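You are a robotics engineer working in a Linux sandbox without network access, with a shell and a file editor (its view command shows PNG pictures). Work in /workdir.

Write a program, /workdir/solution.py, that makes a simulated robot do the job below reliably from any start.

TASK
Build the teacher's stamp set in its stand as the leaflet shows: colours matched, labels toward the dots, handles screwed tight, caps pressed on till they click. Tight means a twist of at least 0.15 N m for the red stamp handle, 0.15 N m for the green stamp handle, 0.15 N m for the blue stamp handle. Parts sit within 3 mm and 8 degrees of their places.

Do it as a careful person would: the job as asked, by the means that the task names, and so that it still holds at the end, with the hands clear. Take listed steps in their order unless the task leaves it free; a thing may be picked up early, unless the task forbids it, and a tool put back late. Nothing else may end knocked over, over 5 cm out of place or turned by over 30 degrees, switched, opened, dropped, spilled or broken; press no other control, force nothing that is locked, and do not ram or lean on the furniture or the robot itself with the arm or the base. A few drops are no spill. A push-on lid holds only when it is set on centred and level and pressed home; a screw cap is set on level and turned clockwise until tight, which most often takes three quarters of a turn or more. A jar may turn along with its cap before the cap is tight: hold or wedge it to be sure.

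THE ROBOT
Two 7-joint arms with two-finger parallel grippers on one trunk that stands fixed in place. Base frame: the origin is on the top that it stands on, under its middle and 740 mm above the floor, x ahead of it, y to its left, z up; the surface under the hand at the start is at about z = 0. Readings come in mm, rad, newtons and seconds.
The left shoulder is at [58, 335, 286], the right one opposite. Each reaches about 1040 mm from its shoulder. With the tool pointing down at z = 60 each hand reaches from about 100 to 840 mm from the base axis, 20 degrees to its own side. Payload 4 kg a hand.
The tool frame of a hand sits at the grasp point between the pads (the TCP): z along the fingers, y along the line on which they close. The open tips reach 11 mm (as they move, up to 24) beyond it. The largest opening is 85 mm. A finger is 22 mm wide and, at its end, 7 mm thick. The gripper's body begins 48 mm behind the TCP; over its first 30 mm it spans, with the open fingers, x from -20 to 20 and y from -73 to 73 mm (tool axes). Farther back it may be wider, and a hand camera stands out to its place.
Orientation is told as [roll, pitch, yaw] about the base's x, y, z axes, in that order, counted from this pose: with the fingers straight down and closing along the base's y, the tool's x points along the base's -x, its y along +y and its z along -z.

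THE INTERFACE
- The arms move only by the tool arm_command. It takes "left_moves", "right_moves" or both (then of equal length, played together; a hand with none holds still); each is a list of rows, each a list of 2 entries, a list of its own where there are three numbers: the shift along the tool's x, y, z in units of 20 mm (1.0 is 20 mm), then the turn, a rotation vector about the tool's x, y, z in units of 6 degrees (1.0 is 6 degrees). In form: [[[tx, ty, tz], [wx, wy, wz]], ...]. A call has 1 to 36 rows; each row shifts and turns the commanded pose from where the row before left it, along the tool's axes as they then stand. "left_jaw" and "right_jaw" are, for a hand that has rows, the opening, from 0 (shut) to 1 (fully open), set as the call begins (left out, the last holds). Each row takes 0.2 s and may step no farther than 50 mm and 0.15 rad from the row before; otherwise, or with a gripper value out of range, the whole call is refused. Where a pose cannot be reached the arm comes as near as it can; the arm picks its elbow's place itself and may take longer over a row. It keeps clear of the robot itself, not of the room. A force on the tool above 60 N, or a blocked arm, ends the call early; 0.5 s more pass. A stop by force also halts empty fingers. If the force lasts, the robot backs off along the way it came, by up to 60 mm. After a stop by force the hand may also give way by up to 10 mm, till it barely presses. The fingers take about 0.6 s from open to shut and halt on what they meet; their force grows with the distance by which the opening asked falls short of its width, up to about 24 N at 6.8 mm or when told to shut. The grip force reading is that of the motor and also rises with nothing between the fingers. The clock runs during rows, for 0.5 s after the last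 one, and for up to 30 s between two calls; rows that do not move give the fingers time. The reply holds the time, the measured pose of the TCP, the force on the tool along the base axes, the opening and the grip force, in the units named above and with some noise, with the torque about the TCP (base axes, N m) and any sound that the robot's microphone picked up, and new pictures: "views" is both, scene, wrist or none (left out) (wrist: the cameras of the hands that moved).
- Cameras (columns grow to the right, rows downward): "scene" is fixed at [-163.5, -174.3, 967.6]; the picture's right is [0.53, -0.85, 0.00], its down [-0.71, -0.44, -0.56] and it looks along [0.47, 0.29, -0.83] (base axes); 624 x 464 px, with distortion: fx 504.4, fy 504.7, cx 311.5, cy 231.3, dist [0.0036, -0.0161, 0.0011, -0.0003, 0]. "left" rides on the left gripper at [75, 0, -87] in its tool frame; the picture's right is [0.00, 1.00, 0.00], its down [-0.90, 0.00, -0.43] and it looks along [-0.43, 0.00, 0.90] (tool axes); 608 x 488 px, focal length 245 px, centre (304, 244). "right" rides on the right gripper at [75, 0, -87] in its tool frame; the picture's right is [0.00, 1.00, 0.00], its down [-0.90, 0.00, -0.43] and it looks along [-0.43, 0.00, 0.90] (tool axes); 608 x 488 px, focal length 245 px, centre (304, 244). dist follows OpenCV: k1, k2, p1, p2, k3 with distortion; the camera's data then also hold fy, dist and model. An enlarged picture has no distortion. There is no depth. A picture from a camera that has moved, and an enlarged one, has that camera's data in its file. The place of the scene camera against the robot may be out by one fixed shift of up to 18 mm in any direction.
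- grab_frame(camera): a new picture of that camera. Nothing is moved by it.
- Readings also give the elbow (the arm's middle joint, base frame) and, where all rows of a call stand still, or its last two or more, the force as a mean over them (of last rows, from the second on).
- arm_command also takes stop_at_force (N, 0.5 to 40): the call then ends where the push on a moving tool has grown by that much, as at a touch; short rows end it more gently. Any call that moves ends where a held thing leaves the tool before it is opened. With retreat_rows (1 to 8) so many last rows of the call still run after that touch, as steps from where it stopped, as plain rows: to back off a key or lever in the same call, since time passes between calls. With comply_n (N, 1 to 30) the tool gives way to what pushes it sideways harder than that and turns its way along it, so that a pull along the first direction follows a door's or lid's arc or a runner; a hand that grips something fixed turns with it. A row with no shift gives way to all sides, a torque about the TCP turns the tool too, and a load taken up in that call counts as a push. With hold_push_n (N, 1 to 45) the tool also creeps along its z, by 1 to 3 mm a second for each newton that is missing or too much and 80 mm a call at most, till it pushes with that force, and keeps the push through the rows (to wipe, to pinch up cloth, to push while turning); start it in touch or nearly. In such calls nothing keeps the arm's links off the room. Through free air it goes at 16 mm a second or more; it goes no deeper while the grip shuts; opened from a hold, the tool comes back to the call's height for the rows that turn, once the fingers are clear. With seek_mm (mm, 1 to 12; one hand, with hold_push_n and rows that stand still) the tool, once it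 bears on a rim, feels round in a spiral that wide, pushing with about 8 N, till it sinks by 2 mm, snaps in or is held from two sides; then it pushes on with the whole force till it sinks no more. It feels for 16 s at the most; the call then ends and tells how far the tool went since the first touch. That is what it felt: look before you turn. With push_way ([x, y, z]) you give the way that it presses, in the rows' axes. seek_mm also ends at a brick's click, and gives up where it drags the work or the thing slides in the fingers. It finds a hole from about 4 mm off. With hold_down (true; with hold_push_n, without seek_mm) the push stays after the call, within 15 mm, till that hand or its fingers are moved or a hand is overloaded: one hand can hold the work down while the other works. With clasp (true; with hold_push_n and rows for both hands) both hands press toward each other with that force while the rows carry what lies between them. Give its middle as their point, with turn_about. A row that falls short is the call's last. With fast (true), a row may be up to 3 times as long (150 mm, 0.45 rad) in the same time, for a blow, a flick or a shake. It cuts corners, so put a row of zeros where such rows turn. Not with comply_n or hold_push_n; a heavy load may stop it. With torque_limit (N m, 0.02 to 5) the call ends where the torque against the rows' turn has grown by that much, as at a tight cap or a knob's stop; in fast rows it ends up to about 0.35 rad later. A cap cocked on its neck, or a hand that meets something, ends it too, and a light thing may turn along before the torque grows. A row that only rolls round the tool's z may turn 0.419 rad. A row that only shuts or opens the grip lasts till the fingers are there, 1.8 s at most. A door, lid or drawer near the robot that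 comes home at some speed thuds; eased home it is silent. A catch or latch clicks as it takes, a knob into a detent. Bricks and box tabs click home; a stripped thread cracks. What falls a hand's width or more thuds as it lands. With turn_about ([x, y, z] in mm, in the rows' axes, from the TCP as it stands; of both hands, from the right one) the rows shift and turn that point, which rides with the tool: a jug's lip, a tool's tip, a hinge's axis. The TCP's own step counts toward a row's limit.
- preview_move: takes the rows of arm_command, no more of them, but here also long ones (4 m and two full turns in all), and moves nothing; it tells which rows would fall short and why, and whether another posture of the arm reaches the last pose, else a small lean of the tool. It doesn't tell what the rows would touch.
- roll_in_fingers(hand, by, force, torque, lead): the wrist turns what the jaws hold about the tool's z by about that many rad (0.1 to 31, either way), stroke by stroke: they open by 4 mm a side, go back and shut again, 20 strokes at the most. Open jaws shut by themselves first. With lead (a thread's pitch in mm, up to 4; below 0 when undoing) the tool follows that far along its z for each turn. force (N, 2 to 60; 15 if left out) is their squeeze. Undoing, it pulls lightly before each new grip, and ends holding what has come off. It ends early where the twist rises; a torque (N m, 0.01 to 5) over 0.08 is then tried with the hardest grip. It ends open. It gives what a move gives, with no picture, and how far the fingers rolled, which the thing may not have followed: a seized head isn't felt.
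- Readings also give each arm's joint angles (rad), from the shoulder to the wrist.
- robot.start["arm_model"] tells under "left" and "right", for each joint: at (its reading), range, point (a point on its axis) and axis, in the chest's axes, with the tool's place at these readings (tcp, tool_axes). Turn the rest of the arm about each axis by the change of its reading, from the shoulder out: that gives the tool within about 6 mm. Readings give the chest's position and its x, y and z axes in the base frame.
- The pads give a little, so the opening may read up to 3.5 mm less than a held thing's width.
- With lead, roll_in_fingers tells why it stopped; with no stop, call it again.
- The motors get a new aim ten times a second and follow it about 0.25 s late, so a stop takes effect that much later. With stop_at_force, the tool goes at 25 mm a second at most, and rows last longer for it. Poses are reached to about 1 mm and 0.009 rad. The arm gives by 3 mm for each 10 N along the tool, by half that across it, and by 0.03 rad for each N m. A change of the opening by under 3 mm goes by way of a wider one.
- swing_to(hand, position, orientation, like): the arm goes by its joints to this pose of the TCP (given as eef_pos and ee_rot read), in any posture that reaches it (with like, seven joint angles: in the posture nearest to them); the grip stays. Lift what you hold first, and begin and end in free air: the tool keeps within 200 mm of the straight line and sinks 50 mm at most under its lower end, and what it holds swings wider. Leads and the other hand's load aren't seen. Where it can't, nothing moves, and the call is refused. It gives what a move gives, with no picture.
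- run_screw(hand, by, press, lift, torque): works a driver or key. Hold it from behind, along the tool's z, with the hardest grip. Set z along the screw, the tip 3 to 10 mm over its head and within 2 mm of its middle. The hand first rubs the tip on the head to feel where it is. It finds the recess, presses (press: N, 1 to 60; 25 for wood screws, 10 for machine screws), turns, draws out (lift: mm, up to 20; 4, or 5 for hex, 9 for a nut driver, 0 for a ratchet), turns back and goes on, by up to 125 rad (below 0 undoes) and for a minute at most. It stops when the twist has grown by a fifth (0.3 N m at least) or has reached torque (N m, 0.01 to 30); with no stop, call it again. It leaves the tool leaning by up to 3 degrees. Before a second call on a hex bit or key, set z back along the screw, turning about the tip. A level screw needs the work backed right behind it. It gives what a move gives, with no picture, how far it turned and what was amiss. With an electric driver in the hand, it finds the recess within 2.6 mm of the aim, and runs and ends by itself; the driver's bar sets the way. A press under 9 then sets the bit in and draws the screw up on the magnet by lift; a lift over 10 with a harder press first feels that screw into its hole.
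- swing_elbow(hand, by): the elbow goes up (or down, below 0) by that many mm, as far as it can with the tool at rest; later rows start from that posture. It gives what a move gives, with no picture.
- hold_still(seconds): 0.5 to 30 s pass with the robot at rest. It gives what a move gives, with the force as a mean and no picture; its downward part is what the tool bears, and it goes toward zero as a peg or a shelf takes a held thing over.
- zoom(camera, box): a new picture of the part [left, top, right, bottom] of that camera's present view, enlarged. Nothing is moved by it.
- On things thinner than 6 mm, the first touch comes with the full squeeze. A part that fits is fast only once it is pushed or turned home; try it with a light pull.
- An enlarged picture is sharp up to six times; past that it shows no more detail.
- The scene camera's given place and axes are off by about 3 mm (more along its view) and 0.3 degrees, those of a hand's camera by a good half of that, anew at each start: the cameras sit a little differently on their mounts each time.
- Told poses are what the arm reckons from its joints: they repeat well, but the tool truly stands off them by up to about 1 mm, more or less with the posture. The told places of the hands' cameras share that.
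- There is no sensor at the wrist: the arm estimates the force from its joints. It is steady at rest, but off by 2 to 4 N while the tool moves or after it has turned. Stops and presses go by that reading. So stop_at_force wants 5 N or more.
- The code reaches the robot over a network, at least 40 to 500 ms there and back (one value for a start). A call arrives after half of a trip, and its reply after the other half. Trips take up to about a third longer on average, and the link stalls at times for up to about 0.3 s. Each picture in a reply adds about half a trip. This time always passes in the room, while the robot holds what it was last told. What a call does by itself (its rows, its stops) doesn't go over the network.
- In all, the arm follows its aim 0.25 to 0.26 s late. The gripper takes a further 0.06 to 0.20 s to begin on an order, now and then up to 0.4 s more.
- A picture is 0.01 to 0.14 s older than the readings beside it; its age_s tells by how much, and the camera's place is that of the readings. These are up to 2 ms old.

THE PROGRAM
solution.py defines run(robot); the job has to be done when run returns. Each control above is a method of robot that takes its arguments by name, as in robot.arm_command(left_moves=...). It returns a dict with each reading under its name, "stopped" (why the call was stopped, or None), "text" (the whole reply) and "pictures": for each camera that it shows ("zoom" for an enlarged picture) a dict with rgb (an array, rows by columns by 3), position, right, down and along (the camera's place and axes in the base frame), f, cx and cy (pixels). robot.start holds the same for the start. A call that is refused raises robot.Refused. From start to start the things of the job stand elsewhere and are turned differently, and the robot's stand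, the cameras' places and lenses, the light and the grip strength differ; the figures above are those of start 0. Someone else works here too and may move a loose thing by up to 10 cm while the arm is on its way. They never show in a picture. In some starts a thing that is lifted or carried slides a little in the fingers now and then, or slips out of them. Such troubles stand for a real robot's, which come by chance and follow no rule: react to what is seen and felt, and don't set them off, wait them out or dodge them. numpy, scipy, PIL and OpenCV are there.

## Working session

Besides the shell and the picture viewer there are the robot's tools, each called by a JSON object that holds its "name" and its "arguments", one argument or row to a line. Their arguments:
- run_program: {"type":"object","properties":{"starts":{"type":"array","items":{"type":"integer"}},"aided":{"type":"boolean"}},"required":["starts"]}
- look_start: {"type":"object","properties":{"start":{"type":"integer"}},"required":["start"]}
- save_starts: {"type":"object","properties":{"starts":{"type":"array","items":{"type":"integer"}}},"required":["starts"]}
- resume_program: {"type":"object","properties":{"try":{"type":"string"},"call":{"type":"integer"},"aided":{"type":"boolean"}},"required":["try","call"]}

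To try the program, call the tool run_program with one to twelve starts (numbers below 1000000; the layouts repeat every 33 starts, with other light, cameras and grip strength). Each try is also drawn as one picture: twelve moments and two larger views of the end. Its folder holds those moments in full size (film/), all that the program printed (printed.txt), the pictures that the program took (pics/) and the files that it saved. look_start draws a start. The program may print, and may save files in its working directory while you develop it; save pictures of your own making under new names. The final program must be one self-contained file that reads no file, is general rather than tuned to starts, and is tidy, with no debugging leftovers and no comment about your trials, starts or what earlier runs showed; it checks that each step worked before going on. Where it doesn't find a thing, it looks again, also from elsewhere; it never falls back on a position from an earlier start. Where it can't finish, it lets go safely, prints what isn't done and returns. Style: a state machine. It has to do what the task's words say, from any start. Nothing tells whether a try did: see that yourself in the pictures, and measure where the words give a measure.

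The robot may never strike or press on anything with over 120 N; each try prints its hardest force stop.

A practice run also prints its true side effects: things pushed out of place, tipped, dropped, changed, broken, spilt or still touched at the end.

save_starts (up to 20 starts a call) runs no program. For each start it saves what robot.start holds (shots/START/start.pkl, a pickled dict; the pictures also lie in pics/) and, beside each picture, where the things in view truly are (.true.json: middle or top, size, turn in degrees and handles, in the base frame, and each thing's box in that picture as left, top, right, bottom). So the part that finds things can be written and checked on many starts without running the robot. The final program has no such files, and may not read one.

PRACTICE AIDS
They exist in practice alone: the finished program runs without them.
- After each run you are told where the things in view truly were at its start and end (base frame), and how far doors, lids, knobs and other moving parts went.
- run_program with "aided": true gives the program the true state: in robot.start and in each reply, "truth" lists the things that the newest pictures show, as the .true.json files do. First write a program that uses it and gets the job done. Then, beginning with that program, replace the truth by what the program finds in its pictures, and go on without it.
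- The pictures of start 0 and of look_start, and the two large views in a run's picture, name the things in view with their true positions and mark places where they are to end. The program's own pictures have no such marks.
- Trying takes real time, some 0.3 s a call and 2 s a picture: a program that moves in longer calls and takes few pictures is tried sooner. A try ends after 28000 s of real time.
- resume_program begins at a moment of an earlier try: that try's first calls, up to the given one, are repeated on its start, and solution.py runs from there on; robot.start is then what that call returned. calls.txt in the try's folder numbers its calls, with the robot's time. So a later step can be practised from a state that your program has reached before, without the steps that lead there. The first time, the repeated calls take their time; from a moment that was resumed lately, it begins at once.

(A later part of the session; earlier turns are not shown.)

View /workdir/runs/010_start0/film.png

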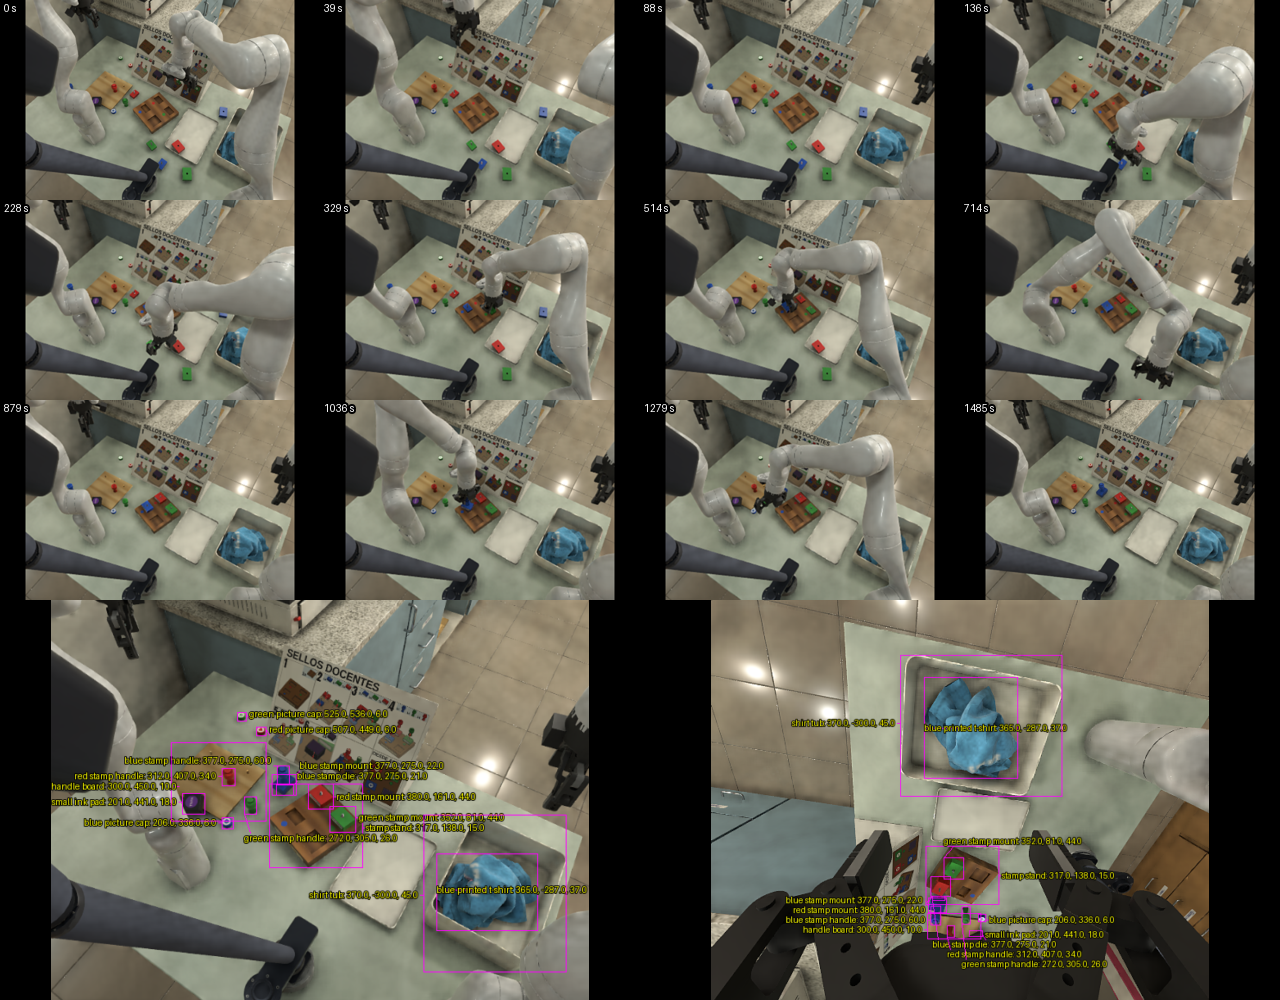

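```bash
cd /workdir && cut -c1-210 runs/010_start0/log.txt | sed -n 131,300p
```

```text
[322 544s 696r] pick green mount left
[325 549s 703r]     follow (123.3,-131.4,-1.7 yaw -150.1 tilt 3.8) mid [ 123.7 -130.9    7.8] moved [-0.5  0.1 -0. ] 0.8deg doubt 0.19 TRUE [124.0, -131.0, 10.0] yaw -150.0 tilt 0 z [0.0, 19.0]
[327 554s 708r]     move left {'stop_at_force': 7.0} at [ 125.  -129.6   26.8] off [ 0.4  0.2 -0.3] open 52.5 F [-1.0, -0.4, 1.8]  
[328 556s 710r]     move left {'opening': 0.0} at [ 124.9 -129.5   26.7] open 38.1 F [-1.2, -0.4, 1.1]  
[329 557s 713r] check_grip green mount left
[331 558s 719r]     follow (125.4,-129.0,75.0 yaw -150.0 tilt 2.1) mid [ 125.6 -128.7   84.5] moved [ 0.3 -0.7 -1.2] 2.1deg doubt 0.21 TRUE [126.0, -129.0, 86.0] yaw -150.0 tilt 0 z [76.0, 95.0]
[331 558s 719r] carry green mount left
[335 563s 728r]     fit_stand (316.7,138.0,0.0 yaw -110.0 tilt 0.0) q 0.90 TRUE [317.0, 138.0, 15.0] yaw -110.0 tilt 0 z [0.0, 30.0]
[336 563s 730r]     follow (364.7,114.2,127.2 yaw -110.2 tilt 4.6) mid [364.3 113.6 136.7] moved [ 0.1 -0.2  0.4] 4.7deg doubt 0.41 TRUE [364.0, 113.0, 138.0] yaw -109.0 tilt 2 z [128.0, 149.0]
[336 563s 730r] set_in green mount left
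[339 568s 737r]     move left {'stop_at_force': 7.0} at [351.2  83.6  95.2] off [ 0.3  0.1 -0.8] open 38.1 F [1.6, -0.4, -2.2] foot [351.5  80.9  67.2]  
[340 571s 744r]     move left {'stop_at_force': 7.0} at [350.7  83.2  61.6] off [-0.2 -0.3  1.8] open 38.1 F [-1.8, 0.5, 2.7] foot [351.1  80.5  33.6] stopped in row 13 (left hand): the force on the tool change
[341 572s 746r] release green mount left
[343 576s 754r] verify green mount left
[343 576s 754r] next_part green mount left
[343 576s 754r] find red mount left
[350 583s 768r]     identify red mount (210.8,-39.6,2.5 yaw 67.7 tilt 4.3) mid [210.2 -39.8  12. ] doubt 0.64 TRUE [211.0, -40.0, 14.0] yaw -112.0 tilt 0 z [4.0, 23.0]
[350 583s 771r] read_label red mount left
[353 593s 784r]     follow (209.5,-38.8,1.2 yaw 67.6 tilt 2.8) mid [209.1 -38.7  10.7] moved [-1.5 -0.2  1.3] 2.9deg doubt 0.13 TRUE [211.0, -40.0, 14.0] yaw -112.0 tilt 0 z [4.0, 23.0]
[353 593s 784r]     label_side 1.0
[353 593s 784r] pick red mount left
[356 596s 795r]     follow (209.7,-38.4,1.8 yaw -112.7 tilt 3.0) mid [209.2 -38.5  11.3] moved [-1.5 -0.8  0.7] 1.6deg doubt 0.22 TRUE [211.0, -40.0, 14.0] yaw -112.0 tilt 0 z [4.0, 23.0]
[358 600s 800r]     move left {'stop_at_force': 7.0} at [207.9 -39.3  29.6] off [-0.1 -0.3  0.4] open 66.4 F [1.0, -0.1, 0.5]  
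[359 602s 802r]     move left {'opening': 0.0} at [207.4 -39.2  29.6] open 52.5 F [0.2, 0.2, 0.3]  
[360 604s 805r] check_grip red mount left
[362 605s 810r]     follow (206.8,-39.6,80.3 yaw -113.0 tilt 6.7) mid [207.5 -40.4  89.7] moved [ 2.3 -0.2 -2.9] 9.5deg doubt 0.71 TRUE [208.0, -41.0, 88.0] yaw -112.0 tilt 0 z [78.0, 97.0]
[362 605s 810r] set_down red mount left
[366 612s 822r]     follow (-8.5,-155.4,76.1 yaw 150.2 tilt 2.8) mid [  -8.2 -155.1   85.6] moved [-1.5 -0.4  2.6] 2.7deg doubt 0.51 TRUE [-8.0, -156.0, 86.0] yaw 151.0 tilt 7 z [74.0, 99.0]
[368 615s 827r]     move left {'stop_at_force': 7.0} at [  -7.9 -152.9   31.2] off [-0.4  0.1  0. ] open 52.5 F [-1.4, -1.4, -1.2] foot [  -8.4 -155.9    5. ]  
[369 617s 829r]     move left {'stop_at_force': 7.0} at [  -7.9 -153.4   26.7] off [-0.4 -0.4  4.5] open 52.5 F [-0.4, 0.5, 0.7] foot [  -8.2 -156.4    0.5] stopped in row 5 (left hand): the force on the tool c
[371 620s 832r] find red mount left
[378 630s 844r]     identify red mount (-8.3,-156.7,-2.2 yaw 150.9 tilt 3.9) mid [  -8.9 -156.4    7.3] doubt 0.89 TRUE [-8.0, -157.0, 10.0] yaw 151.0 tilt 0 z [0.0, 19.0]
[378 630s 847r] read_label red mount left
[384 654s 866r]     follow (-10.9,-156.6,-2.7 yaw 151.3 tilt 0.5) mid [ -11.  -156.6    6.8] moved [-1.9  0.2  1. ] 0.6deg doubt 0.07 TRUE [-8.0, -157.0, 10.0] yaw 151.0 tilt 0 z [0.0, 19.0]
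[384 654s 866r]     label_side -1.0
[384 654s 866r] pick red mount right
[390 671s 878r]     follow (-8.2,-154.9,-2.8 yaw 150.8 tilt 0.2) mid [  -8.2 -154.9    6.7] moved [-1.7  0.1  0.6] 0.2deg doubt 0.19 TRUE [-8.0, -157.0, 10.0] yaw 151.0 tilt 0 z [0.0, 19.0]
[392 676s 881r]     move left {'stop_at_force': 7.0} at [  -8.1 -154.9   24.9] off [ 0.1 -0.   0.4] open 66.4 F [2.5, -1.2, -0.7]  
[393 678s 883r]     move left {'opening': 0.0} at [  -7.9 -155.1   25.4] open 52.0 F [1.9, -0.9, 0.0]  
[394 679s 885r] check_grip red mount left
[396 680s 887r]     follow (-7.3,-154.0,72.4 yaw 150.7 tilt 10.8) mid [  -8.1 -155.6   81.7] moved [ 0.8 -0.7  0.8] 11.0deg doubt 0.28 TRUE [-8.0, -156.0, 84.0] yaw 151.0 tilt 0 z [74.0, 93.0]
[396 680s 887r] set_down red mount left
[400 684s 892r]     follow (-8.7,-157.1,81.2 yaw 149.8 tilt 8.3) mid [  -8.1 -155.9   90.6] moved [-0.5 -0.2 -0.5] 8.2deg doubt 0.51 TRUE [-7.0, -157.0, 92.0] yaw 150.0 tilt 11 z [79.0, 105.0]
[402 688s 895r]     move left {'stop_at_force': 7.0} at [  -8.1 -154.6   32.4] off [0.  0.  0.5] open 52.0 F [0.7, -0.2, -0.4] foot [  -7.9 -156.1    5.5]  
[403 689s 897r]     move left {'stop_at_force': 7.0} at [  -7.8 -155.3   26.1] off [ 0.3 -0.7  3.2] open 52.0 F [-0.3, -0.9, 5.8] foot [  -7.6 -156.7   -0.8]  
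[405 693s 899r] find red mount left
[412 703s 911r]     identify red mount (-7.3,-157.1,-1.9 yaw 150.1 tilt 4.2) mid [  -8.  -157.     7.6] doubt 0.91 TRUE [-7.0, -157.0, 10.0] yaw 150.0 tilt 0 z [0.0, 19.0]
[412 703s 914r] read_label red mount left
[415 714s 923r]     follow (-10.5,-156.5,-2.7 yaw 150.3 tilt 0.7) mid [ -10.6 -156.4    6.8] moved [-2.1 -0.9  1.5] 3.6deg doubt 0.07 TRUE [-7.0, -157.0, 10.0] yaw 150.0 tilt 0 z [0.0, 19.0]
[415 714s 923r]     label_side -1.0
[415 714s 923r] pick red mount left
[418 717s 926r]     follow (-8.3,-155.9,-2.3 yaw 149.9 tilt 3.9) mid [  -8.9 -155.7    7.2] moved [-1.4 -0.7  0.3] 0.7deg doubt 0.15 TRUE [-7.0, -157.0, 10.0] yaw 150.0 tilt 0 z [0.0, 19.0]
[420 721s 929r]     move left {'stop_at_force': 7.0} at [ -10.4 -155.5   26. ] off [-0.   0.  -0.9] open 52.0 F [-0.2, 1.0, 0.9]  
[421 723s 931r]     move left {'opening': 0.0} at [ -10.4 -155.6   26.3] open 38.1 F [0.2, 0.9, 0.9]  
[422 725s 933r] check_grip red mount left
[424 726s 935r]     follow (-11.9,-155.1,74.8 yaw 150.2 tilt 2.8) mid [ -11.6 -155.5   84.3] moved [ 0.8 -0.7 -1.3] 6.3deg doubt 0.24 TRUE [-11.0, -157.0, 85.0] yaw 150.0 tilt 0 z [76.0, 95.0]
[424 726s 935r] carry red mount left
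[428 732s 943r]     fit_stand (317.3,138.6,0.0 yaw -109.7 tilt 0.0) q 0.90 TRUE [317.0, 138.0, 15.0] yaw -110.0 tilt 0 z [0.0, 30.0]
[429 732s 944r]     follow (367.1,127.1,123.8 yaw -110.1 tilt 1.0) mid [367.2 127.3 133.3] moved [-0.  -0.1 -0.2] 1.2deg doubt 0.69 TRUE [369.0, 127.0, 134.0] yaw -110.0 tilt 3 z [123.0, 145.0]
[429 732s 944r] set_in red mount left
[432 736s 949r]     move left {'stop_at_force': 7.0} at [379.9 157.4  95.1] off [-0.4 -0.1  0. ] open 38.1 F [0.8, 1.6, -1.3] foot [380.  160.7  68. ]  
[433 740s 953r]     move left {'stop_at_force': 7.0} at [380.  157.7  67.1] off [-0.3  0.2  9. ] open 38.1 F [1.0, -1.7, 1.5] foot [380.1 161.   40. ] stopped in row 13 (left hand): the force on the tool change
[434 745s 962r]     move left {'hold_push_n': 9.0, 'seek_mm': 3.0} at [377.7 157.7  60.6] open 38.1 F [0.4, -2.1, 0.3] foot [377.8 160.6  33.5] stopped in row 5 (left hand): it sank and bears again, or is held 
[435 746s 964r] release red mount left
[437 750s 968r] verify red mount left
[437 750s 968r] next_part red mount left
[437 750s 968r] find blue handle left
[445 758s 985r] find blue handle left
[454 777s 1007r]     identify blue cap (204.3,336.4,0.0 yaw 171.6 tilt 3.9) mid [204.7 336.5   6. ] doubt 0.26 TRUE [206.0, 336.0, 6.0] yaw 123.0 tilt 0 z [0.0, 12.0]
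[454 777s 1008r]     identify blue cap (203.6,330.4,6.3 yaw 84.8 tilt 81.0) mid [205.2 336.2   7.3] doubt 2.90 TRUE [206.0, 336.0, 6.0] yaw 123.0 tilt 0 z [0.0, 12.0]
[455 777s 1010r] find blue handle right
[462 788s 1023r]     identify blue mount (300.2,188.7,33.2 yaw 69.8 tilt 1.6) mid [300.3 189.   42.7] doubt 1.13 TRUE [301.0, 189.0, 44.0] yaw -110.0 tilt 0 z [34.0, 53.0]
[463 788s 1024r] find blue handle right
[471 797s 1039r] find blue handle right
[479 806s 1051r] find blue handle right
[487 816s 1062r] find blue handle right
[494 824s 1073r]     identify blue mount (300.0,188.5,33.1 yaw 69.4 tilt 3.3) mid [300.2 189.   42.5] doubt 1.04 TRUE [301.0, 189.0, 44.0] yaw -110.0 tilt 0 z [34.0, 53.0]
[495 824s 1074r] find blue handle right
[503 833s 1087r] find blue handle right
[511 843s 1102r] find blue handle right
[511 843s 1102r] survey blue handle right
[554 918s 1192r]     fit_stand (316.8,139.1,0.0 yaw -109.5 tilt 0.0) q 0.66 TRUE [317.0, 138.0, 15.0] yaw -110.0 tilt 0 z [0.0, 30.0]
[554 918s 1192r] find blue handle left
[561 925s 1201r]     identify blue handle (193.7,615.6,-0.0 yaw 116.6 tilt 0.5) mid [193.5 615.6  26. ] doubt 0.21 TRUE [194.0, 616.0, 26.0] yaw -119.0 tilt 0 z [0.0, 52.0]
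[561 925s 1204r] pick blue handle left
[564 935s 1212r]     follow (193.4,615.6,-0.4 yaw 116.6 tilt 0.5) mid [193.2 615.7  25.6] moved [-0.3 -0.1  0.4] 0.5deg doubt 0.10 TRUE [194.0, 616.0, 26.0] yaw -119.0 tilt 0 z [0.0, 52.0]
[566 940s 1216r]     move left {'stop_at_force': 7.0} at [192.3 615.8  51.1] off [-0.9  0.  -0.7] open 42.9 F [0.0, -0.3, 0.1]  
[567 942s 1218r]     move left {'opening': 0.0} at [192.4 615.8  51.4] open 28.8 F [-0.7, -0.7, -0.4]  
[568 944s 1220r] check_grip blue handle left
[570 945s 1222r]     follow (195.4,616.5,77.2 yaw 116.6 tilt 4.2) mid [197.3 616.3 103.2] moved [ 5.1 -0.5 -5.7] 4.4deg doubt 0.15 TRUE [194.0, 617.0, 98.0] yaw -119.0 tilt 0 z [72.0, 125.0]
[570 945s 1222r] carry blue handle left
[574 952s 1231r]     fit_stand (316.8,138.3,0.0 yaw -109.9 tilt 0.0) q 0.83 TRUE [317.0, 138.0, 15.0] yaw -110.0 tilt 0 z [0.0, 30.0]
[575 952s 1232r]     follow (282.6,157.8,145.0 yaw -177.0 tilt 1.7) mid [282.2 157.1 171. ] moved [-1.5 -0.   0.6] 1.4deg doubt 0.22 TRUE [282.0, 155.0, 168.0] yaw -54.0 tilt 4 z [140.0, 195.0]
[575 952s 1232r] set_in blue handle left
[578 957s 1238r]     move left {'stop_at_force': 7.0} at [299.2 184.7 113.9] off [-0.1  0.5 -0.6] open 28.5 F [0.8, -1.5, 0.5] foot [300.7 189.2  67.4]  
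[579 959s 1240r]     move left {'stop_at_force': 7.0} at [299.3 184.5 106.7] off [0.  0.3 6.6] open 28.5 F [-2.0, 0.1, 1.1] foot [300.8 189.   60.2] stopped in row 5 (left hand): the force on the tool changed b
[580 976s 1266r]     move left {'hold_push_n': 9.0, 'seek_mm': 3.0} at [299.5 184.2 105.9] open 28.5 F [1.1, 6.1, 7.8] foot [301.3 188.8  59.4]  
[582 979s 1270r] carry blue handle left
[586 982s 1274r]     fit_stand (316.3,137.8,0.0 yaw -109.9 tilt 0.0) q 0.53 TRUE [317.0, 138.0, 15.0] yaw -110.0 tilt 0 z [0.0, 30.0]
[586 982s 1275r]     fit_stand (315.9,137.6,0.0 yaw -110.3 tilt 0.0) q 0.62 TRUE [317.0, 138.0, 15.0] yaw -110.0 tilt 0 z [0.0, 30.0]
[586 982s 1275r]     fit_stand (309.2,139.2,0.0 yaw -21.6 tilt 0.0) q 0.40 TRUE [317.0, 138.0, 15.0] yaw -110.0 tilt 0 z [0.0, 30.0]
[586 982s 1275r]     fit_stand (315.8,136.3,0.0 yaw 69.9 tilt 0.0) q 0.48 TRUE [317.0, 138.0, 15.0] yaw -110.0 tilt 0 z [0.0, 30.0]
[586 982s 1275r]     fit_stand (308.0,137.9,0.0 yaw 155.6 tilt 0.0) q 0.26 TRUE [317.0, 138.0, 15.0] yaw -110.0 tilt 0 z [0.0, 30.0]
[587 982s 1278r]     follow (297.6,184.1,144.5 yaw -177.5 tilt 3.6) mid [298.5 185.5 170.5] moved [-4.  -0.2  3.2] 3.8deg doubt 0.11 TRUE [300.0, 186.0, 171.0] yaw -54.0 tilt 2 z [144.0, 197.0]
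[587 982s 1278r] set_in blue handle left
[590 988s 1283r]     move left {'stop_at_force': 7.0} at [299.3 185.4 117.2] off [-0.6 -0.3 -0.6] open 28.5 F [-0.1, 1.4, -1.0] foot [299.9 188.1  67.4]  
[591 989s 1285r]     move left {'stop_at_force': 7.0} at [299.9 185.8 111.5] off [0.  0.1 8.1] open 28.5 F [0.1, -1.1, -1.9] foot [300.5 188.4  61.7] stopped in row 4 (left hand): the force on the tool changed 
[592 1007s 1310r]     move left {'hold_push_n': 9.0, 'seek_mm': 3.0} at [297.5 184.6 109.6] open 28.5 F [-2.6, -1.5, 5.4] foot [298.4 187.8  59.8]  
[594 1009s 1313r] carry blue handle left
[598 1012s 1318r]     fit_stand (316.4,138.0,0.0 yaw -109.8 tilt 0.0) q 0.67 TRUE [317.0, 138.0, 15.0] yaw -110.0 tilt 0 z [0.0, 30.0]
[599 1012s 1319r]     follow (312.3,210.7,186.5 yaw -177.7 tilt 1.6) mid [312.1 210.  212.5] moved [-0.1 -0.  -0.4] 1.5deg doubt 0.13 TRUE [314.0, 211.0, 213.0] yaw -54.0 tilt 9 z [184.0, 242.0]
[599 1012s 1319r] set_in blue handle left
[602 1017s 1324r]     move left {'stop_at_force': 7.0} at [300.2 186.2 117.7] off [-0.1 -0.4  0.2] open 28.5 F [-3.1, 0.1, -0.2] foot [300.4 188.1  68.2]  
[603 1018s 1327r]     move left {'stop_at_force': 7.0} at [300.8 186.5 115. ] off [ 0.5 -0.1 12.7] open 28.5 F [-0.4, -1.1, 2.4] foot [301.  188.4  65.5] stopped in row 3 (left hand): the force on the tool chan
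[604 1036s 1353r]     move left {'hold_push_n': 9.0, 'seek_mm': 3.0} at [300.5 186.3 112.8] open 28.5 F [1.4, 0.7, 6.9] foot [300.9 188.   63.3]  
[605 1037s 1357r]     move left {'stop_at_force': 7.0} at [300.7 186.5 112.8] off [ 0.2  0.2 10.3] open 28.5 F [-0.3, 0.6, -1.8] foot [300.9 188.2  63.3] stopped in row 3 (left hand): the force on the tool chan
[606 1055s 1387r]     move left {'hold_push_n': 9.0, 'seek_mm': 3.0} at [301.  186.7 112. ] open 28.5 F [-0.8, 4.0, 7.3] foot [301.  189.   62.5]  
[608 1057s 1391r] carry blue handle left
[608 1057s 1391r] set_down blue handle left
[612 1066s 1405r]     follow (376.2,275.9,77.0 yaw 60.2 tilt 0.4) mid [376.1 276.  103. ] moved [0. 0. 0.] 0.0deg doubt inf TRUE [377.0, 275.0, 105.0] yaw -176.0 tilt 1 z [78.0, 131.0]
[614 1069s 1408r]     move left {'stop_at_force': 7.0} at [375.5 276.6  81.8] off [ 0.9 -0.6 27.3] open 28.5 F [0.4, 0.1, 2.4] foot [377.  275.2  32.3] stopped in row 1 (left hand): the force on the tool change
[616 1072s 1410r] find blue handle left
[623 1079s 1418r]     identify blue mount (375.8,276.4,9.4 yaw 174.3 tilt 4.3) mid [376.  275.8  18.9] doubt 0.84 TRUE [377.0, 275.0, 22.0] yaw 175.0 tilt 0 z [12.0, 31.0]
[623 1079s 1419r]     identify blue cap (204.8,336.2,-1.0 yaw 5.7 tilt 5.0) mid [204.5 336.6   5. ] doubt 0.44 TRUE [206.0, 336.0, 6.0] yaw 123.0 tilt 0 z [0.0, 12.0]
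[623 1079s 1419r]     identify blue cap (204.5,336.2,-1.2 yaw 82.4 tilt 5.4) mid [204.4 336.8   4.8] doubt 1.78 TRUE [206.0, 336.0, 6.0] yaw 123.0 tilt 0 z [0.0, 12.0]
[624 1079s 1421r] find blue handle left
[634 1101s 1441r] find blue handle right
[644 1122s 1462r] find blue handle left
[651 1134s 1474r]     identify blue mount (377.5,275.8,12.1 yaw -5.9 tilt 3.6) mid [376.9 275.5  21.6] doubt 1.55 TRUE [377.0, 275.0, 22.0] yaw 175.0 tilt 0 z [12.0, 31.0]
[652 1134s 1476r] find blue handle left
[662 1155s 1494r] find blue handle right
[669 1164s 1504r]     identify blue mount (377.9,277.2,14.7 yaw 174.3 tilt 9.2) mid [376.6 276.4  24.1] doubt 1.17 TRUE [377.0, 275.0, 22.0] yaw 175.0 tilt 0 z [12.0, 31.0]
[670 1164s 1505r] find blue handle right
[680 1186s 1527r] find blue handle left
[680 1186s 1527r] survey blue handle left
[721 1247s 1596r]     fit_stand (316.8,137.9,0.0 yaw -109.7 tilt 0.0) q 0.55 TRUE [317.0, 138.0, 15.0] yaw -110.0 tilt 0 z [0.0, 30.0]
[721 1247s 1598r]     fit_stand (316.8,137.9,0.0 yaw -109.7 tilt 0.0) q 0.74 TRUE [317.0, 138.0, 15.0] yaw -110.0 tilt 0 z [0.0, 30.0]
[721 1247s 1598r]     fit_stand (323.0,141.4,0.0 yaw -19.8 tilt 0.0) q 0.41 TRUE [317.0, 138.0, 15.0] yaw -110.0 tilt 0 z [0.0, 30.0]
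[721 1247s 1598r]     fit_stand (316.6,138.2,0.0 yaw 70.3 tilt 0.0) q 0.48 TRUE [317.0, 138.0, 15.0] yaw -110.0 tilt 0 z [0.0, 30.0]
[721 1247s 1598r]     fit_stand (321.9,141.9,0.0 yaw 161.6 tilt 0.0) q 0.33 TRUE [317.0, 138.0, 15.0] yaw -110.0 tilt 0 z [0.0, 30.0]
[721 1247s 1598r] find blue handle left
[728 1260s 1614r]     identify blue mount (376.1,272.9,11.7 yaw -5.7 tilt 7.2) mid [376.2 274.1  21.1] doubt 1.11 TRUE [377.0, 275.0, 22.0] yaw 175.0 tilt 0 z [12.0, 31.0]
[729 1260s 1616r] find blue handle left
[738 1282s 1647r]     identify blue cap (204.3,336.5,0.4 yaw -178.4 tilt 5.8) mid [204.9 336.5   6.3] doubt 0.27 TRUE [206.0, 336.0, 6.0] yaw 123.0 tilt 0 z [0.0, 12.0]
[738 1282s 1648r]     identify blue cap (202.5,330.9,4.7 yaw 69.7 tilt 73.4) mid [204.8 336.2   6.4] doubt 3.00 TRUE [206.0, 336.0, 6.0] yaw 123.0 tilt 0 z [0.0, 12.0]
[739 1282s 1651r] find blue handle right
[748 1303s 1679r]     identify blue mount (374.7,274.8,10.7 yaw -5.3 tilt 5.0) mid [375.6 275.   20.2] doubt 1.07 TRUE [377.0, 275.0, 22.0] yaw 175.0 tilt 0 z [12.0, 31.0]
[749 1303s 1681r] find blue handle left
[756 1315s 1698r]     identify blue mount (376.6,273.5,11.8 yaw -5.8 tilt 5.8) mid [376.3 274.4  21.2] doubt 1.12 TRUE [377.0, 275.0, 22.0] yaw 175.0 tilt 0 z [12.0, 31.0]
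[757 1315s 1700r] find blue handle left
[757 1315s 1700r] survey blue handle left
[798 1372s 1779r]     fit_stand (317.0,138.2,0.0 yaw -109.7 tilt 0.0) q 0.58 TRUE [317.0, 138.0, 15.0] yaw -110.0 tilt 0 z [0.0, 30.0]
[798 1372s 1781r]     fit_stand (317.0,138.2,0.0 yaw -109.7 tilt 0.0) q 0.76 TRUE [317.0, 138.0, 15.0] yaw -110.0 tilt 0 z [0.0, 30.0]
[798 1372s 1781r]     fit_stand (323.3,141.8,0.0 yaw -19.7 tilt 0.0) q 0.41 TRUE [317.0, 138.0, 15.0] yaw -110.0 tilt 0 z [0.0, 30.0]
[798 1372s 1781r]     fit_stand (316.8,138.2,0.0 yaw 70.3 tilt 0.0) q 0.46 TRUE [317.0, 138.0, 15.0] yaw -110.0 tilt 0 z [0.0, 30.0]
[798 1372s 1781r]     fit_stand (314.8,138.7,0.0 yaw 155.3 tilt 0.0) q 0.26 TRUE [317.0, 138.0, 15.0] yaw -110.0 tilt 0 z [0.0, 30.0]
[798 1372s 1781r] find blue handle left
[805 1390s 1807r]     identify blue mount (380.9,284.7,47.2 yaw -20.9 tilt 117.5) mid [379.4 276.4  42.8] doubt 1.94 TRUE [377.0, 275.0, 22.0] yaw 175.0 tilt 0 z [12.0, 31.0]
[805 1390s 1807r]     identify blue cap (204.8,336.4,-2.4 yaw -1.8 tilt 5.7) mid [204.2 336.3   3.6] doubt 0.65 TRUE [206.0, 336.0, 6.0] yaw 123.0 tilt 0 z [0.0, 12.0]
[806 1390s 1810r] find blue handle left
[813 1403s 1830r]     identify blue mount (375.6,272.7,10.5 yaw -5.8 tilt 6.5) mid [375.9 273.8  19.9] doubt 1.64 TRUE [377.0, 275.0, 22.0] yaw 175.0 tilt 0 z [12.0, 31.0]
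[814 1403s 1833r] find blue handle left
[824 1424s 1861r] find blue handle right
[834 1449s 1896r] find blue handle left
[841 1465s 1919r]     identify blue mount (375.8,276.6,10.9 yaw -5.8 tilt 3.2) mid [376.  276.1  20.4] doubt 1.58 TRUE [377.0, 275.0, 22.0] yaw 175.0 tilt 0 z [12.0, 31.0]
[842 1465s 1921r] find blue handle left
[850 1479s 1942r] find blue handle left
[850 1479s 1942r] survey blue handle left
[850 1479s 1942r] finish blue handle left
[852 1485s 1946r] end
```

```bash
cd /workdir && grep -v "find red die\|find green die" runs/010_start4/log.txt | cut -c1-200 | sed -n 1,150p | awk '{ $2="";$3=""; print }' | sed 's/stopped in row.*//' | head -140
```

```text
[0   survey
[41   fit_stand (320.9,210.9,0.0 yaw 8.5 tilt 0.0) q 0.66 TRUE [323.0, 211.0, 15.0] yaw 9.0 tilt 0 z [0.0, 30.0]
[41   fit_stand (323.3,213.1,0.0 yaw 97.8 tilt 0.0) q 0.22 TRUE [323.0, 211.0, 15.0] yaw 9.0 tilt 0 z [0.0, 30.0]
[41   fit_stand (320.6,211.5,0.0 yaw -171.5 tilt 0.0) q 0.34 TRUE [323.0, 211.0, 15.0] yaw 9.0 tilt 0 z [0.0, 30.0]
[41   fit_stand (317.5,211.8,0.0 yaw -82.0 tilt 0.0) q 0.23 TRUE [323.0, 211.0, 15.0] yaw 9.0 tilt 0 z [0.0, 30.0]
[41   calibrate left
[55   fit_stand (324.1,210.0,0.0 yaw 9.0 tilt 0.0) q 0.33 TRUE [323.0, 211.0, 15.0] yaw 9.0 tilt 0 z [0.0, 30.0]
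[55   fit_stand (323.7,210.4,0.0 yaw 9.1 tilt 0.0) q 0.44 TRUE [323.0, 211.0, 15.0] yaw 9.0 tilt 0 z [0.0, 30.0]
[55   fit_stand (323.8,213.8,0.0 yaw 98.3 tilt 0.0) q 0.26 TRUE [323.0, 211.0, 15.0] yaw 9.0 tilt 0 z [0.0, 30.0]
[55   fit_stand (323.3,211.2,0.0 yaw -170.8 tilt 0.0) q 0.31 TRUE [323.0, 211.0, 15.0] yaw 9.0 tilt 0 z [0.0, 30.0]
[55   fit_stand (321.1,213.6,0.0 yaw -80.6 tilt 0.0) q 0.23 TRUE [323.0, 211.0, 15.0] yaw 9.0 tilt 0 z [0.0, 30.0]
[70   fit_stand (322.7,211.1,0.0 yaw 8.8 tilt 0.0) q 0.45 TRUE [323.0, 211.0, 15.0] yaw 9.0 tilt 0 z [0.0, 30.0]
[70   fit_stand (322.8,211.1,0.0 yaw 8.8 tilt 0.0) q 0.69 TRUE [323.0, 211.0, 15.0] yaw 9.0 tilt 0 z [0.0, 30.0]
[70   fit_stand (324.5,215.7,0.0 yaw 98.4 tilt 0.0) q 0.27 TRUE [323.0, 211.0, 15.0] yaw 9.0 tilt 0 z [0.0, 30.0]
[70   fit_stand (322.5,211.3,0.0 yaw -171.2 tilt 0.0) q 0.35 TRUE [323.0, 211.0, 15.0] yaw 9.0 tilt 0 z [0.0, 30.0]
[70   fit_stand (320.6,215.2,0.0 yaw -80.1 tilt 0.0) q 0.28 TRUE [323.0, 211.0, 15.0] yaw 9.0 tilt 0 z [0.0, 30.0]
[70   fit_stand (322.5,210.7,0.0 yaw 8.7 tilt 0.0) q 0.75 TRUE [323.0, 211.0, 15.0] yaw 9.0 tilt 0 z [0.0, 30.0] fix [ 2.15 -1.14 2.49] [-0.11 -0.14 -0.02]
[70   next_part left
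[70   find blue die left
[77   identify blue die (88.9,-104.6,-2.7 yaw 19.0 tilt 3.9) mid [ 87.6 -104.5 17.7] doubt 0.69 TRUE [88.0, -105.0, 21.0] yaw -161.0 tilt 0 z [0.0, 41.0]
[77   pick blue die left
[80   follow (87.5,-103.2,-4.1 yaw 19.2 tilt 0.1) mid [ 87.5 -103.3 16.4] moved [-1.5 0.3 1.3] 0.3deg doubt 0.16 TRUE [88.0, -105.0, 21.0] yaw -161.0 tilt 0 z [0.0, 41.0]
[82   move left {'stop_at_force': 7.0} at [ 87.6 -103.7 28.3] off [ 0.1 -0.4 -1. ] open 58.5 F [-0.3, 0.0, -1.9]
[83   move left {'opening': 0.0} at [ 87.8 -103.9 28.8] open 44.1 F [-0.1, 0.2, -1.6]
[84   check_grip blue die left
[86   follow (87.6,-103.8,71.9 yaw 19.3 tilt 3.2) mid [ 87.2 -102.7 92.4] moved [-0.6 -0.1 -0.8] 3.1deg doubt 0.13 TRUE [88.0, -104.0, 95.0] yaw -161.0 tilt 0 z [75.0, 116.0]
[86   carry blue die left
[90   fit_stand (322.5,210.7,0.0 yaw 8.7 tilt 0.0) q 0.90 TRUE [323.0, 211.0, 15.0] yaw 9.0 tilt 0 z [0.0, 30.0]
[91   follow (281.0,206.9,118.4 yaw 8.7 tilt 1.7) mid [280.9 207.5 138.9] moved [-0.2 -0. -0.2] 1.5deg doubt 0.21 TRUE [281.0, 205.0, 141.0] yaw -171.0 tilt 3 z [120.0, 162.0]
[91   set_in blue die left
[94   move left {'stop_at_force': 7.0} at [286.2 170.7 64.9] off [ 0.1 -0.4 -1. ] open 44.1 F [0.4, 0.2, 0.5] foot [286. 172.4 34. ]
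[95   move left {'stop_at_force': 7.0} at [285.8 171.1 56.7] off [-0.3 -0. 5.7] open 44.1 F [-1.3, -0.3, -0.2] foot [285.6 172.8 25.8] 
[96   move left {'hold_push_n': 9.0, 'seek_mm': 3.0} at [286.4 172.2 53. ] open 44.1 F [-2.4, -2.1, -0.3] foot [286.2 173.8 22.1] 
[97   release blue die left
[99   verify blue die left
[99   next_part blue die left
[108   identify green die (160.7,140.8,-2.6 yaw 29.1 tilt 2.9) mid [161.7 140.4 17.9] doubt 0.56 TRUE [164.0, 142.0, 21.0] yaw 29.0 tilt 0 z [0.0, 41.0]
[108   pick green die right
[111   follow (167.2,139.5,-4.2 yaw 28.9 tilt 0.1) mid [167.1 139.5 16.3] moved [-3.8 4.6 1.6] 0.2deg doubt 0.22 TRUE [164.0, 142.0, 21.0] yaw 29.0 tilt 0 z [0.0, 41.0]
[118   identify green die (166.8,139.6,-3.0 yaw 28.6 tilt 4.9) mid [165.9 141.1 17.5] doubt 0.67 TRUE [164.0, 142.0, 21.0] yaw 29.0 tilt 0 z [0.0, 41.0]
[118   pick green die right
[121   follow (167.6,138.6,-4.2 yaw 29.0 tilt 4.9) mid [166.7 140.2 16.2] moved [-1.1 0.3 1.4] 0.4deg doubt 0.22 TRUE [164.0, 142.0, 21.0] yaw 29.0 tilt 0 z [0.0, 41.0]
[123   move right {'stop_at_force': 7.0} at [166.3 141.5 28.6] off [ 0.1 0.5 -0.4] open 51.1 F [0.9, 1.1, 0.9]
[124   move right {'opening': 0.0} at [166.1 141.5 29. ] open 44.1 F [0.8, 0.8, 0.1]
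[125   check_grip green die right
[127   follow (167.2,143.4,79.3 yaw 28.9 tilt 4.7) mid [165.9 144.5 99.7] moved [ 0.7 1.8 -2.9] 1.5deg doubt 0.87 TRUE [164.0, 145.0, 100.0] yaw 29.0 tilt 0 z [79.0, 120.0]
[127   carry green die right
[131   fit_stand (324.7,209.0,0.0 yaw 8.4 tilt 0.0) q 0.71 TRUE [323.0, 210.0, 15.0] yaw 8.0 tilt 0 z [0.0, 30.0]
[132   follow (361.2,231.2,114.8 yaw 9.3 tilt 11.3) mid [360.9 235.2 134.9] moved [1.4 0.1 2.3] 11.2deg doubt 0.67 TRUE [359.0, 235.0, 138.0] yaw 9.0 tilt 5 z [115.0, 160.0]
[132   set_down green die right
[136   follow (39.2,158.5,79.6 yaw -0.1 tilt 19.1) mid [ 39.4 151.8 99. ] moved [-3.3 0.1 -0.7] 19.2deg doubt 0.15 TRUE [39.0, 155.0, 102.0] yaw 0.0 tilt 15 z [78.0, 126.0]
[138   move right {'stop_at_force': 7.0} at [ 38.1 158.5 35.8] off [ 0.1 -0.1 0.2] open 44.1 F [0.3, -0.8, -0.6] foot [ 40. 155.9 5.2]
[139   move right {'stop_at_force': 7.0} at [ 38. 158.7 29.8] off [-0. 0.1 3.2] open 44.1 F [0.1, -1.5, 5.5] foot [ 40. 156.2 -0.8]
[148   identify green die (40.4,156.8,-2.6 yaw -0.2 tilt 4.0) mid [ 39.8 158.1 17.9] doubt 0.66 TRUE [38.0, 158.0, 21.0] yaw 0.0 tilt 0 z [0.0, 41.0]
[148   pick green die right
[151   follow (34.3,155.6,-3.8 yaw 0.3 tilt 3.2) mid [ 33.7 156.5 16.6] moved [-6.1 1.5 1.3] 1.2deg doubt 0.21 TRUE [38.0, 158.0, 21.0] yaw 0.0 tilt 0 z [0.0, 41.0]
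[158   identify green die (40.3,156.6,-2.9 yaw -0.2 tilt 4.5) mid [ 39.8 158.2 17.5] doubt 0.75 TRUE [38.0, 158.0, 21.0] yaw 0.0 tilt 0 z [0.0, 41.0]
[158   pick green die right
[161   follow (39.3,153.6,-4.1 yaw 0.1 tilt 4.4) mid [ 38.9 155.1 16.4] moved [-3. -0.9 1.3] 0.5deg doubt 0.27 TRUE [38.0, 158.0, 21.0] yaw 0.0 tilt 0 z [0.0, 41.0]
[163   move right {'stop_at_force': 7.0} at [ 38.2 155.7 30.8] off [-0.3 -0.4 -0.3] open 58.1 F [0.1, 0.0, 0.4]
[164   move right {'opening': 0.0} at [ 38.3 155.8 31.3] open 44.1 F [-0.6, -0.2, 0.2]
[165   check_grip green die right
[167   follow (38.6,159.5,74.3 yaw 0.4 tilt 4.1) mid [ 38.5 158.1 94.7] moved [ 0.4 2.1 -1.1] 8.7deg doubt 0.45 TRUE [37.0, 162.0, 97.0] yaw 0.0 tilt 0 z [76.0, 117.0]
[167   set_down green die right
[171   follow (40.8,153.5,79.6 yaw 30.1 tilt 18.1) mid [ 37.1 158.6 99.1] moved [ 4. -0.1 -1.4] 17.8deg doubt 0.95 TRUE [36.0, 158.0, 100.0] yaw 30.0 tilt 4 z [78.0, 121.0]
[173   move right {'stop_at_force': 7.0} at [ 36.5 156. 37.1] off [-0.6 -0. -0.7] open 44.1 F [0.6, 0.4, 0.3] foot [ 39.5 155.8 4.3]
[174   move right {'stop_at_force': 7.0} at [ 37.1 156.2 32.4] off [-0. 0.2 3.6] open 44.1 F [-0.5, -0.2, 0.5] foot [ 40.1 156. -0.4] 
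[183   identify green die (40.1,155.0,-2.8 yaw 29.9 tilt 5.2) mid [ 39.1 156.5 17.6] doubt 0.76 TRUE [37.0, 156.0, 21.0] yaw 30.0 tilt 0 z [0.0, 41.0]
[183   pick green die right
[186   follow (40.6,153.9,-3.7 yaw 30.0 tilt 5.1) mid [ 39.6 155.5 16.7] moved [-1. -0.1 1. ] 0.1deg doubt 0.22 TRUE [37.0, 156.0, 21.0] yaw 30.0 tilt 0 z [0.0, 41.0]
[188   move right {'stop_at_force': 7.0} at [ 39.3 156. 28.7] off [ 0.3 -0.4 -0.4] open 50.7 F [0.7, 0.5, 0.0]
[189   move right {'opening': 0.0} at [ 39. 156.4 28.9] open 0.0 F [1.0, 1.2, -0.4]
[198   identify green die (124.9,182.3,-1.3 yaw 29.0 tilt 9.0) mid [127.2 184.6 18.9] doubt 0.88 TRUE [123.0, 183.0, 21.0] yaw 30.0 tilt 0 z [0.0, 41.0]
[198   pick green die right
[201   follow (117.9,178.0,-6.0 yaw 30.4 tilt 8.2) mid [120. 180. 14.3] moved [-7.7 0.3 5.9] 1.6deg doubt 0.34 TRUE [123.0, 183.0, 21.0] yaw 30.0 tilt 0 z [0.0, 41.0]
[208   identify green die (125.6,181.1,-2.3 yaw 30.0 tilt 5.7) mid [124.8 183. 18.1] doubt 0.84 TRUE [123.0, 183.0, 21.0] yaw 30.0 tilt 0 z [0.0, 41.0]
[208   pick green die right
[211   follow (125.0,185.9,-4.3 yaw 29.5 tilt 4.5) mid [124.5 187.4 16.2] moved [-2. 4.1 1.5] 1.4deg doubt 0.35 TRUE [123.0, 183.0, 21.0] yaw 30.0 tilt 0 z [0.0, 41.0]
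[213   move right {'stop_at_force': 7.0} at [124.1 188.4 30.7] off [ 0.2 -0.4 -0.6] open 44.1 F [2.1, 1.1, 0.7]
[214   move right {'opening': 0.0} at [124. 188.4 30.6] open 30.8 F [0.9, 1.6, 0.8]
[215   check_grip green die right
[217   follow (122.6,192.3,77.4 yaw 28.9 tilt 4.7) mid [121.3 193.4 97.8] moved [ 0.9 1.6 -1. ] 3.1deg doubt 0.38 TRUE [120.0, 189.0, 100.0] yaw 30.0 tilt 0 z [79.0, 120.0]
[217   carry green die right
[222   fit_stand (321.3,208.3,0.0 yaw 8.5 tilt 0.0) q 0.77 TRUE [323.0, 210.0, 15.0] yaw 8.0 tilt 0 z [0.0, 30.0]
[223   follow (375.3,266.7,141.8 yaw -174.2 tilt 28.8) mid [365.5 265.4 159.7] moved [ 8.9 1.7 -23.6] 29.3deg doubt 1.58 TRUE [360.0, 269.0, 138.0] yaw -170.0 tilt 4 z [116.0, 160.0]
[223   carry green die right
[227   fit_stand (321.1,208.4,0.0 yaw 8.4 tilt 0.0) q 0.76 TRUE [323.0, 210.0, 15.0] yaw 8.0 tilt 0 z [0.0, 30.0]
[228   follow (389.4,270.0,162.6 yaw -170.7 tilt 5.3) mid [387.5 269.8 183. ] moved [ 9.2 2.1 -11.2] 5.7deg doubt 1.38 TRUE [381.0, 273.0, 174.0] yaw -170.0 tilt 4 z [152.0, 196.0]
[228   carry green die right
[228   set_down green die right
[232   follow (-55.9,227.6,75.3 yaw -89.6 tilt 3.2) mid [-56.2 228.7 95.8] moved [ 1.2 0.1 -1.6] 3.2deg doubt 0.53 TRUE [-58.0, 230.0, 97.0] yaw -89.0 tilt 4 z [75.0, 119.0]
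[234   move right {'stop_at_force': 7.0} at [-56.9 225.4 34.8] off [ 0.3 0.5 -1.1] open 30.8 F [1.1, -0.1, -0.8] foot [-55.6 228.4 3.9]
[235   move right {'stop_at_force': 7.0} at [-56.7 226.1 32.5] off [0.5 1.2 5.6] open 30.8 F [-0.2, -0.1, 2.1] foot [-55.4 229.1 1.6] 
[244   identify green die (-57.3,232.5,-4.0 yaw 91.1 tilt 6.5) mid [-55.5 231. 16.4] doubt 0.95 TRUE [-57.0, 231.0, 21.0] yaw -89.0 tilt 0 z [0.0, 41.0]
[244   pick green die right
[247   follow (-55.1,234.8,-4.4 yaw 92.1 tilt 6.0) mid [-53.3 233.7 16. ] moved [-2.3 2.6 0.4] 1.2deg doubt 0.31 TRUE [-57.0, 231.0, 21.0] yaw -89.0 tilt 0 z [0.0, 41.0]
[249   move right {'stop_at_force': 7.0} at [-52.3 232.5 27.7] off [-0.1 -0.2 -0.2] open 51.1 F [0.7, 1.1, 1.2]
[250   move right {'opening': 0.0} at [-52.3 232.4 27.7] open 44.5 F [0.5, 1.1, -0.1]
[251   check_grip green die right
[253   follow (-50.3,233.3,79.2 yaw 92.6 tilt 11.9) mid [-54.4 232.2 99.3] moved [ 5.8 1.7 -3.5] 16.6deg doubt 1.23 TRUE [-54.0, 231.0, 100.0] yaw -89.0 tilt 0 z [79.0, 120.0]
[253   carry green die right
[257   fit_stand (324.2,209.0,0.0 yaw 8.4 tilt 0.0) q 0.71 TRUE [323.0, 210.0, 15.0] yaw 8.0 tilt 0 z [0.0, 30.0]
[258   follow (360.4,230.7,121.9 yaw 9.8 tilt 12.7) mid [360. 235.2 141.9] moved [ 4.5 2. -4.2] 12.6deg doubt 1.02 TRUE [359.0, 236.0, 142.0] yaw -171.0 tilt 6 z [119.0, 165.0]
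[258   carry green die right
[262   fit_stand (324.8,209.0,0.0 yaw 8.5 tilt 0.0) q 0.80 TRUE [323.0, 210.0, 15.0] yaw 8.0 tilt 0 z [0.0, 30.0]
[263   follow (359.1,264.7,119.0 yaw 10.4 tilt 17.2) mid [358.7 270.8 138.6] moved [ 4.6 2.1 -0.7] 17.2deg doubt 0.85 TRUE [357.0, 272.0, 142.0] yaw -171.0 tilt 6 z [119.0, 165.0]
[263   set_down green die right
[267   follow (-56.8,228.1,84.3 yaw 29.0 tilt 2.1) mid [-57. 227.4 104.8] moved [ 1.1 -0. -2.8] 2.3deg doubt 0.92 TRUE [-57.0, 226.0, 105.0] yaw -151.0 tilt 12 z [81.0, 129.0]
[269   move right {'stop_at_force': 7.0} at [-55. 219.8 33.7] off [-0.4 -0.4 -0.8] open 44.5 F [0.1, 1.2, -0.2] foot [-56.4 227.6 4.2]
[270   move right {'stop_at_force': 7.0} at [-54.7 220.4 29.2] off [-0.1 0.2 3.7] open 44.5 F [-0.9, -1.0, -0.7] foot [-55.9 228.3 -0.3] 
[279   identify green die (-59.1,231.9,-3.8 yaw 28.6 tilt 8.0) mid [-56.8 230.2 16.5] doubt 0.86 TRUE [-59.0, 230.0, 21.0] yaw -152.0 tilt 0 z [0.0, 41.0]
[279   pick green die right
[279   route right NONE to [-51. 225. 97.] lean [ 0.08 0.11 -0. ] twist 0.36
[282   follow (-58.7,235.3,-3.3 yaw 28.9 tilt 6.8) mid [-56.6 234.1 17. ] moved [-2. 3.4 -0.2] 1.4deg doubt 0.38 TRUE [-59.0, 230.0, 21.0] yaw -152.0 tilt 0 z [0.0, 41.0]
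[284   move right {'stop_at_force': 7.0} at [-54.6 232.5 31.2] off [ 0.2 -0.1 -0.4] open 37.4 F [0.6, -1.4, -0.2]
[285   move right {'opening': 0.0} at [-54.5 232.4 31.6] open 30.8 F [0.9, -0.9, 1.3]
[286   check_grip green die right
[288   follow (-52.7,233.8,79.9 yaw 27.0 tilt 12.4) mid [-54.9 230. 99.9] moved [ 4.9 1.4 -4.1] 14.1deg doubt 1.01 TRUE [-54.0, 229.0, 99.0] yaw -151.0 tilt 0 z [79.0, 120.0]
[288   carry green die right
[293   fit_stand (321.1,208.5,0.0 yaw 8.2 tilt 0.0) q 0.69 TRUE [323.0, 210.0, 15.0] yaw 8.0 tilt 0 z [0.0, 30.0]
[294   follow (392.1,269.2,164.3 yaw -171.4 tilt 10.7) mid [395.8 270.2 184.5] moved [ 13.8 1.8 -12.6] 10.5deg doubt 1.56 TRUE [388.0, 269.0, 176.0] yaw 9.0 tilt 8 z [153.0, 200.0]
[294   carry green die right
[294   set_down green die right
[298   follow (-56.2,230.2,80.8 yaw -92.2 tilt 4.7) mid [-55.8 228.6 101.2] moved [ 2. 1. -7.1] 5.3deg doubt 1.07 TRUE [-55.0, 231.0, 98.0] yaw 91.0 tilt 8 z [74.0, 121.0]
[300   move right {'stop_at_force': 7.0} at [-55.8 228.2 39.2] off [ 0.2 0.2 -1.5] open 30.8 F [0.5, 0.8, 1.0] foot [-55.9 228.1 3.5]
[301   move right {'stop_at_force': 7.0} at [-56. 228.6 34.7] off [0. 0.6 3. ] open 30.8 F [0.6, -0.8, 0.5] foot [-56.1 228.5 -1. ] 
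[310   identify green die (-56.3,232.6,-4.3 yaw 90.3 tilt 6.2) mid [-54.7 231.2 16.1] doubt 0.92 TRUE [-57.0, 231.0, 21.0] yaw 90.0 tilt 0 z [0.0, 41.0]
[310   pick green die right
[313   follow (-61.9,230.2,-4.4 yaw 89.4 tilt 5.5) mid [-60.2 229.2 16. ] moved [-5.5 2. 0.4] 1.5deg doubt 0.30 TRUE [-57.0, 231.0, 21.0] yaw 90.0 tilt 0 z [0.0, 41.0]
[320   identify green die (-56.4,232.7,-5.2 yaw 90.4 tilt 7.1) mid [-54.3 231.3 15.1] doubt 1.02 TRUE [-57.0, 231.0, 21.0] yaw 90.0 tilt 0 z [0.0, 41.0]
[336   identify green mount (399.1,51.0,-1.2 yaw 123.0 tilt 3.7) mid [399.2 51.6 8.3] doubt 0.43 TRUE [398.0, 54.0, 10.0] yaw 123.0 tilt 0 z [0.0, 19.0]
[344   identify green die (-56.2,232.5,-4.0 yaw 90.2 tilt 5.4) mid [-54.6 231.5 16.4] doubt 0.87 TRUE [-57.0, 231.0, 21.0] yaw 90.0 tilt 0 z [0.0, 41.0]
[344   pick green die right
[347   follow (-54.3,234.5,-4.1 yaw 91.0 tilt 4.9) mid [-52.8 233.7 16.3] moved [-1.8 2.2 0.1] 1.0deg doubt 0.28 TRUE [-57.0, 231.0, 21.0] yaw 90.0 tilt 0 z [0.0, 41.0]
[349   move right {'stop_at_force': 7.0} at [-51.5 233.2 28.1] off [0.3 0.2 0.2] open 58.5 F [-0.1, -1.0, -1.0]
[350   move right {'opening': 0.0} at [-51.3 232.9 28.4] open 44.5 F [0.4, -0.8, 0.3]
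[351   check_grip green die right
[353   follow (-48.7,234.5,76.6 yaw 90.9 tilt 12.6) mid [-53.1 233.8 96.7] moved [ 5.1 2. -0.9] 17.1deg doubt 0.83 TRUE [-53.0, 231.0, 99.0] yaw 91.0 tilt 0 z [79.0, 120.0]
[353   set_down green die right
[357   follow (-56.0,204.4,83.4 yaw 90.6 tilt 6.0) mid [-54. 204.8 103.8] moved [-0.6 0. -2.6] 6.2deg doubt 0.47 TRUE [-54.0, 203.0, 104.0] yaw 90.0 tilt 13 z [80.0, 128.0]
```

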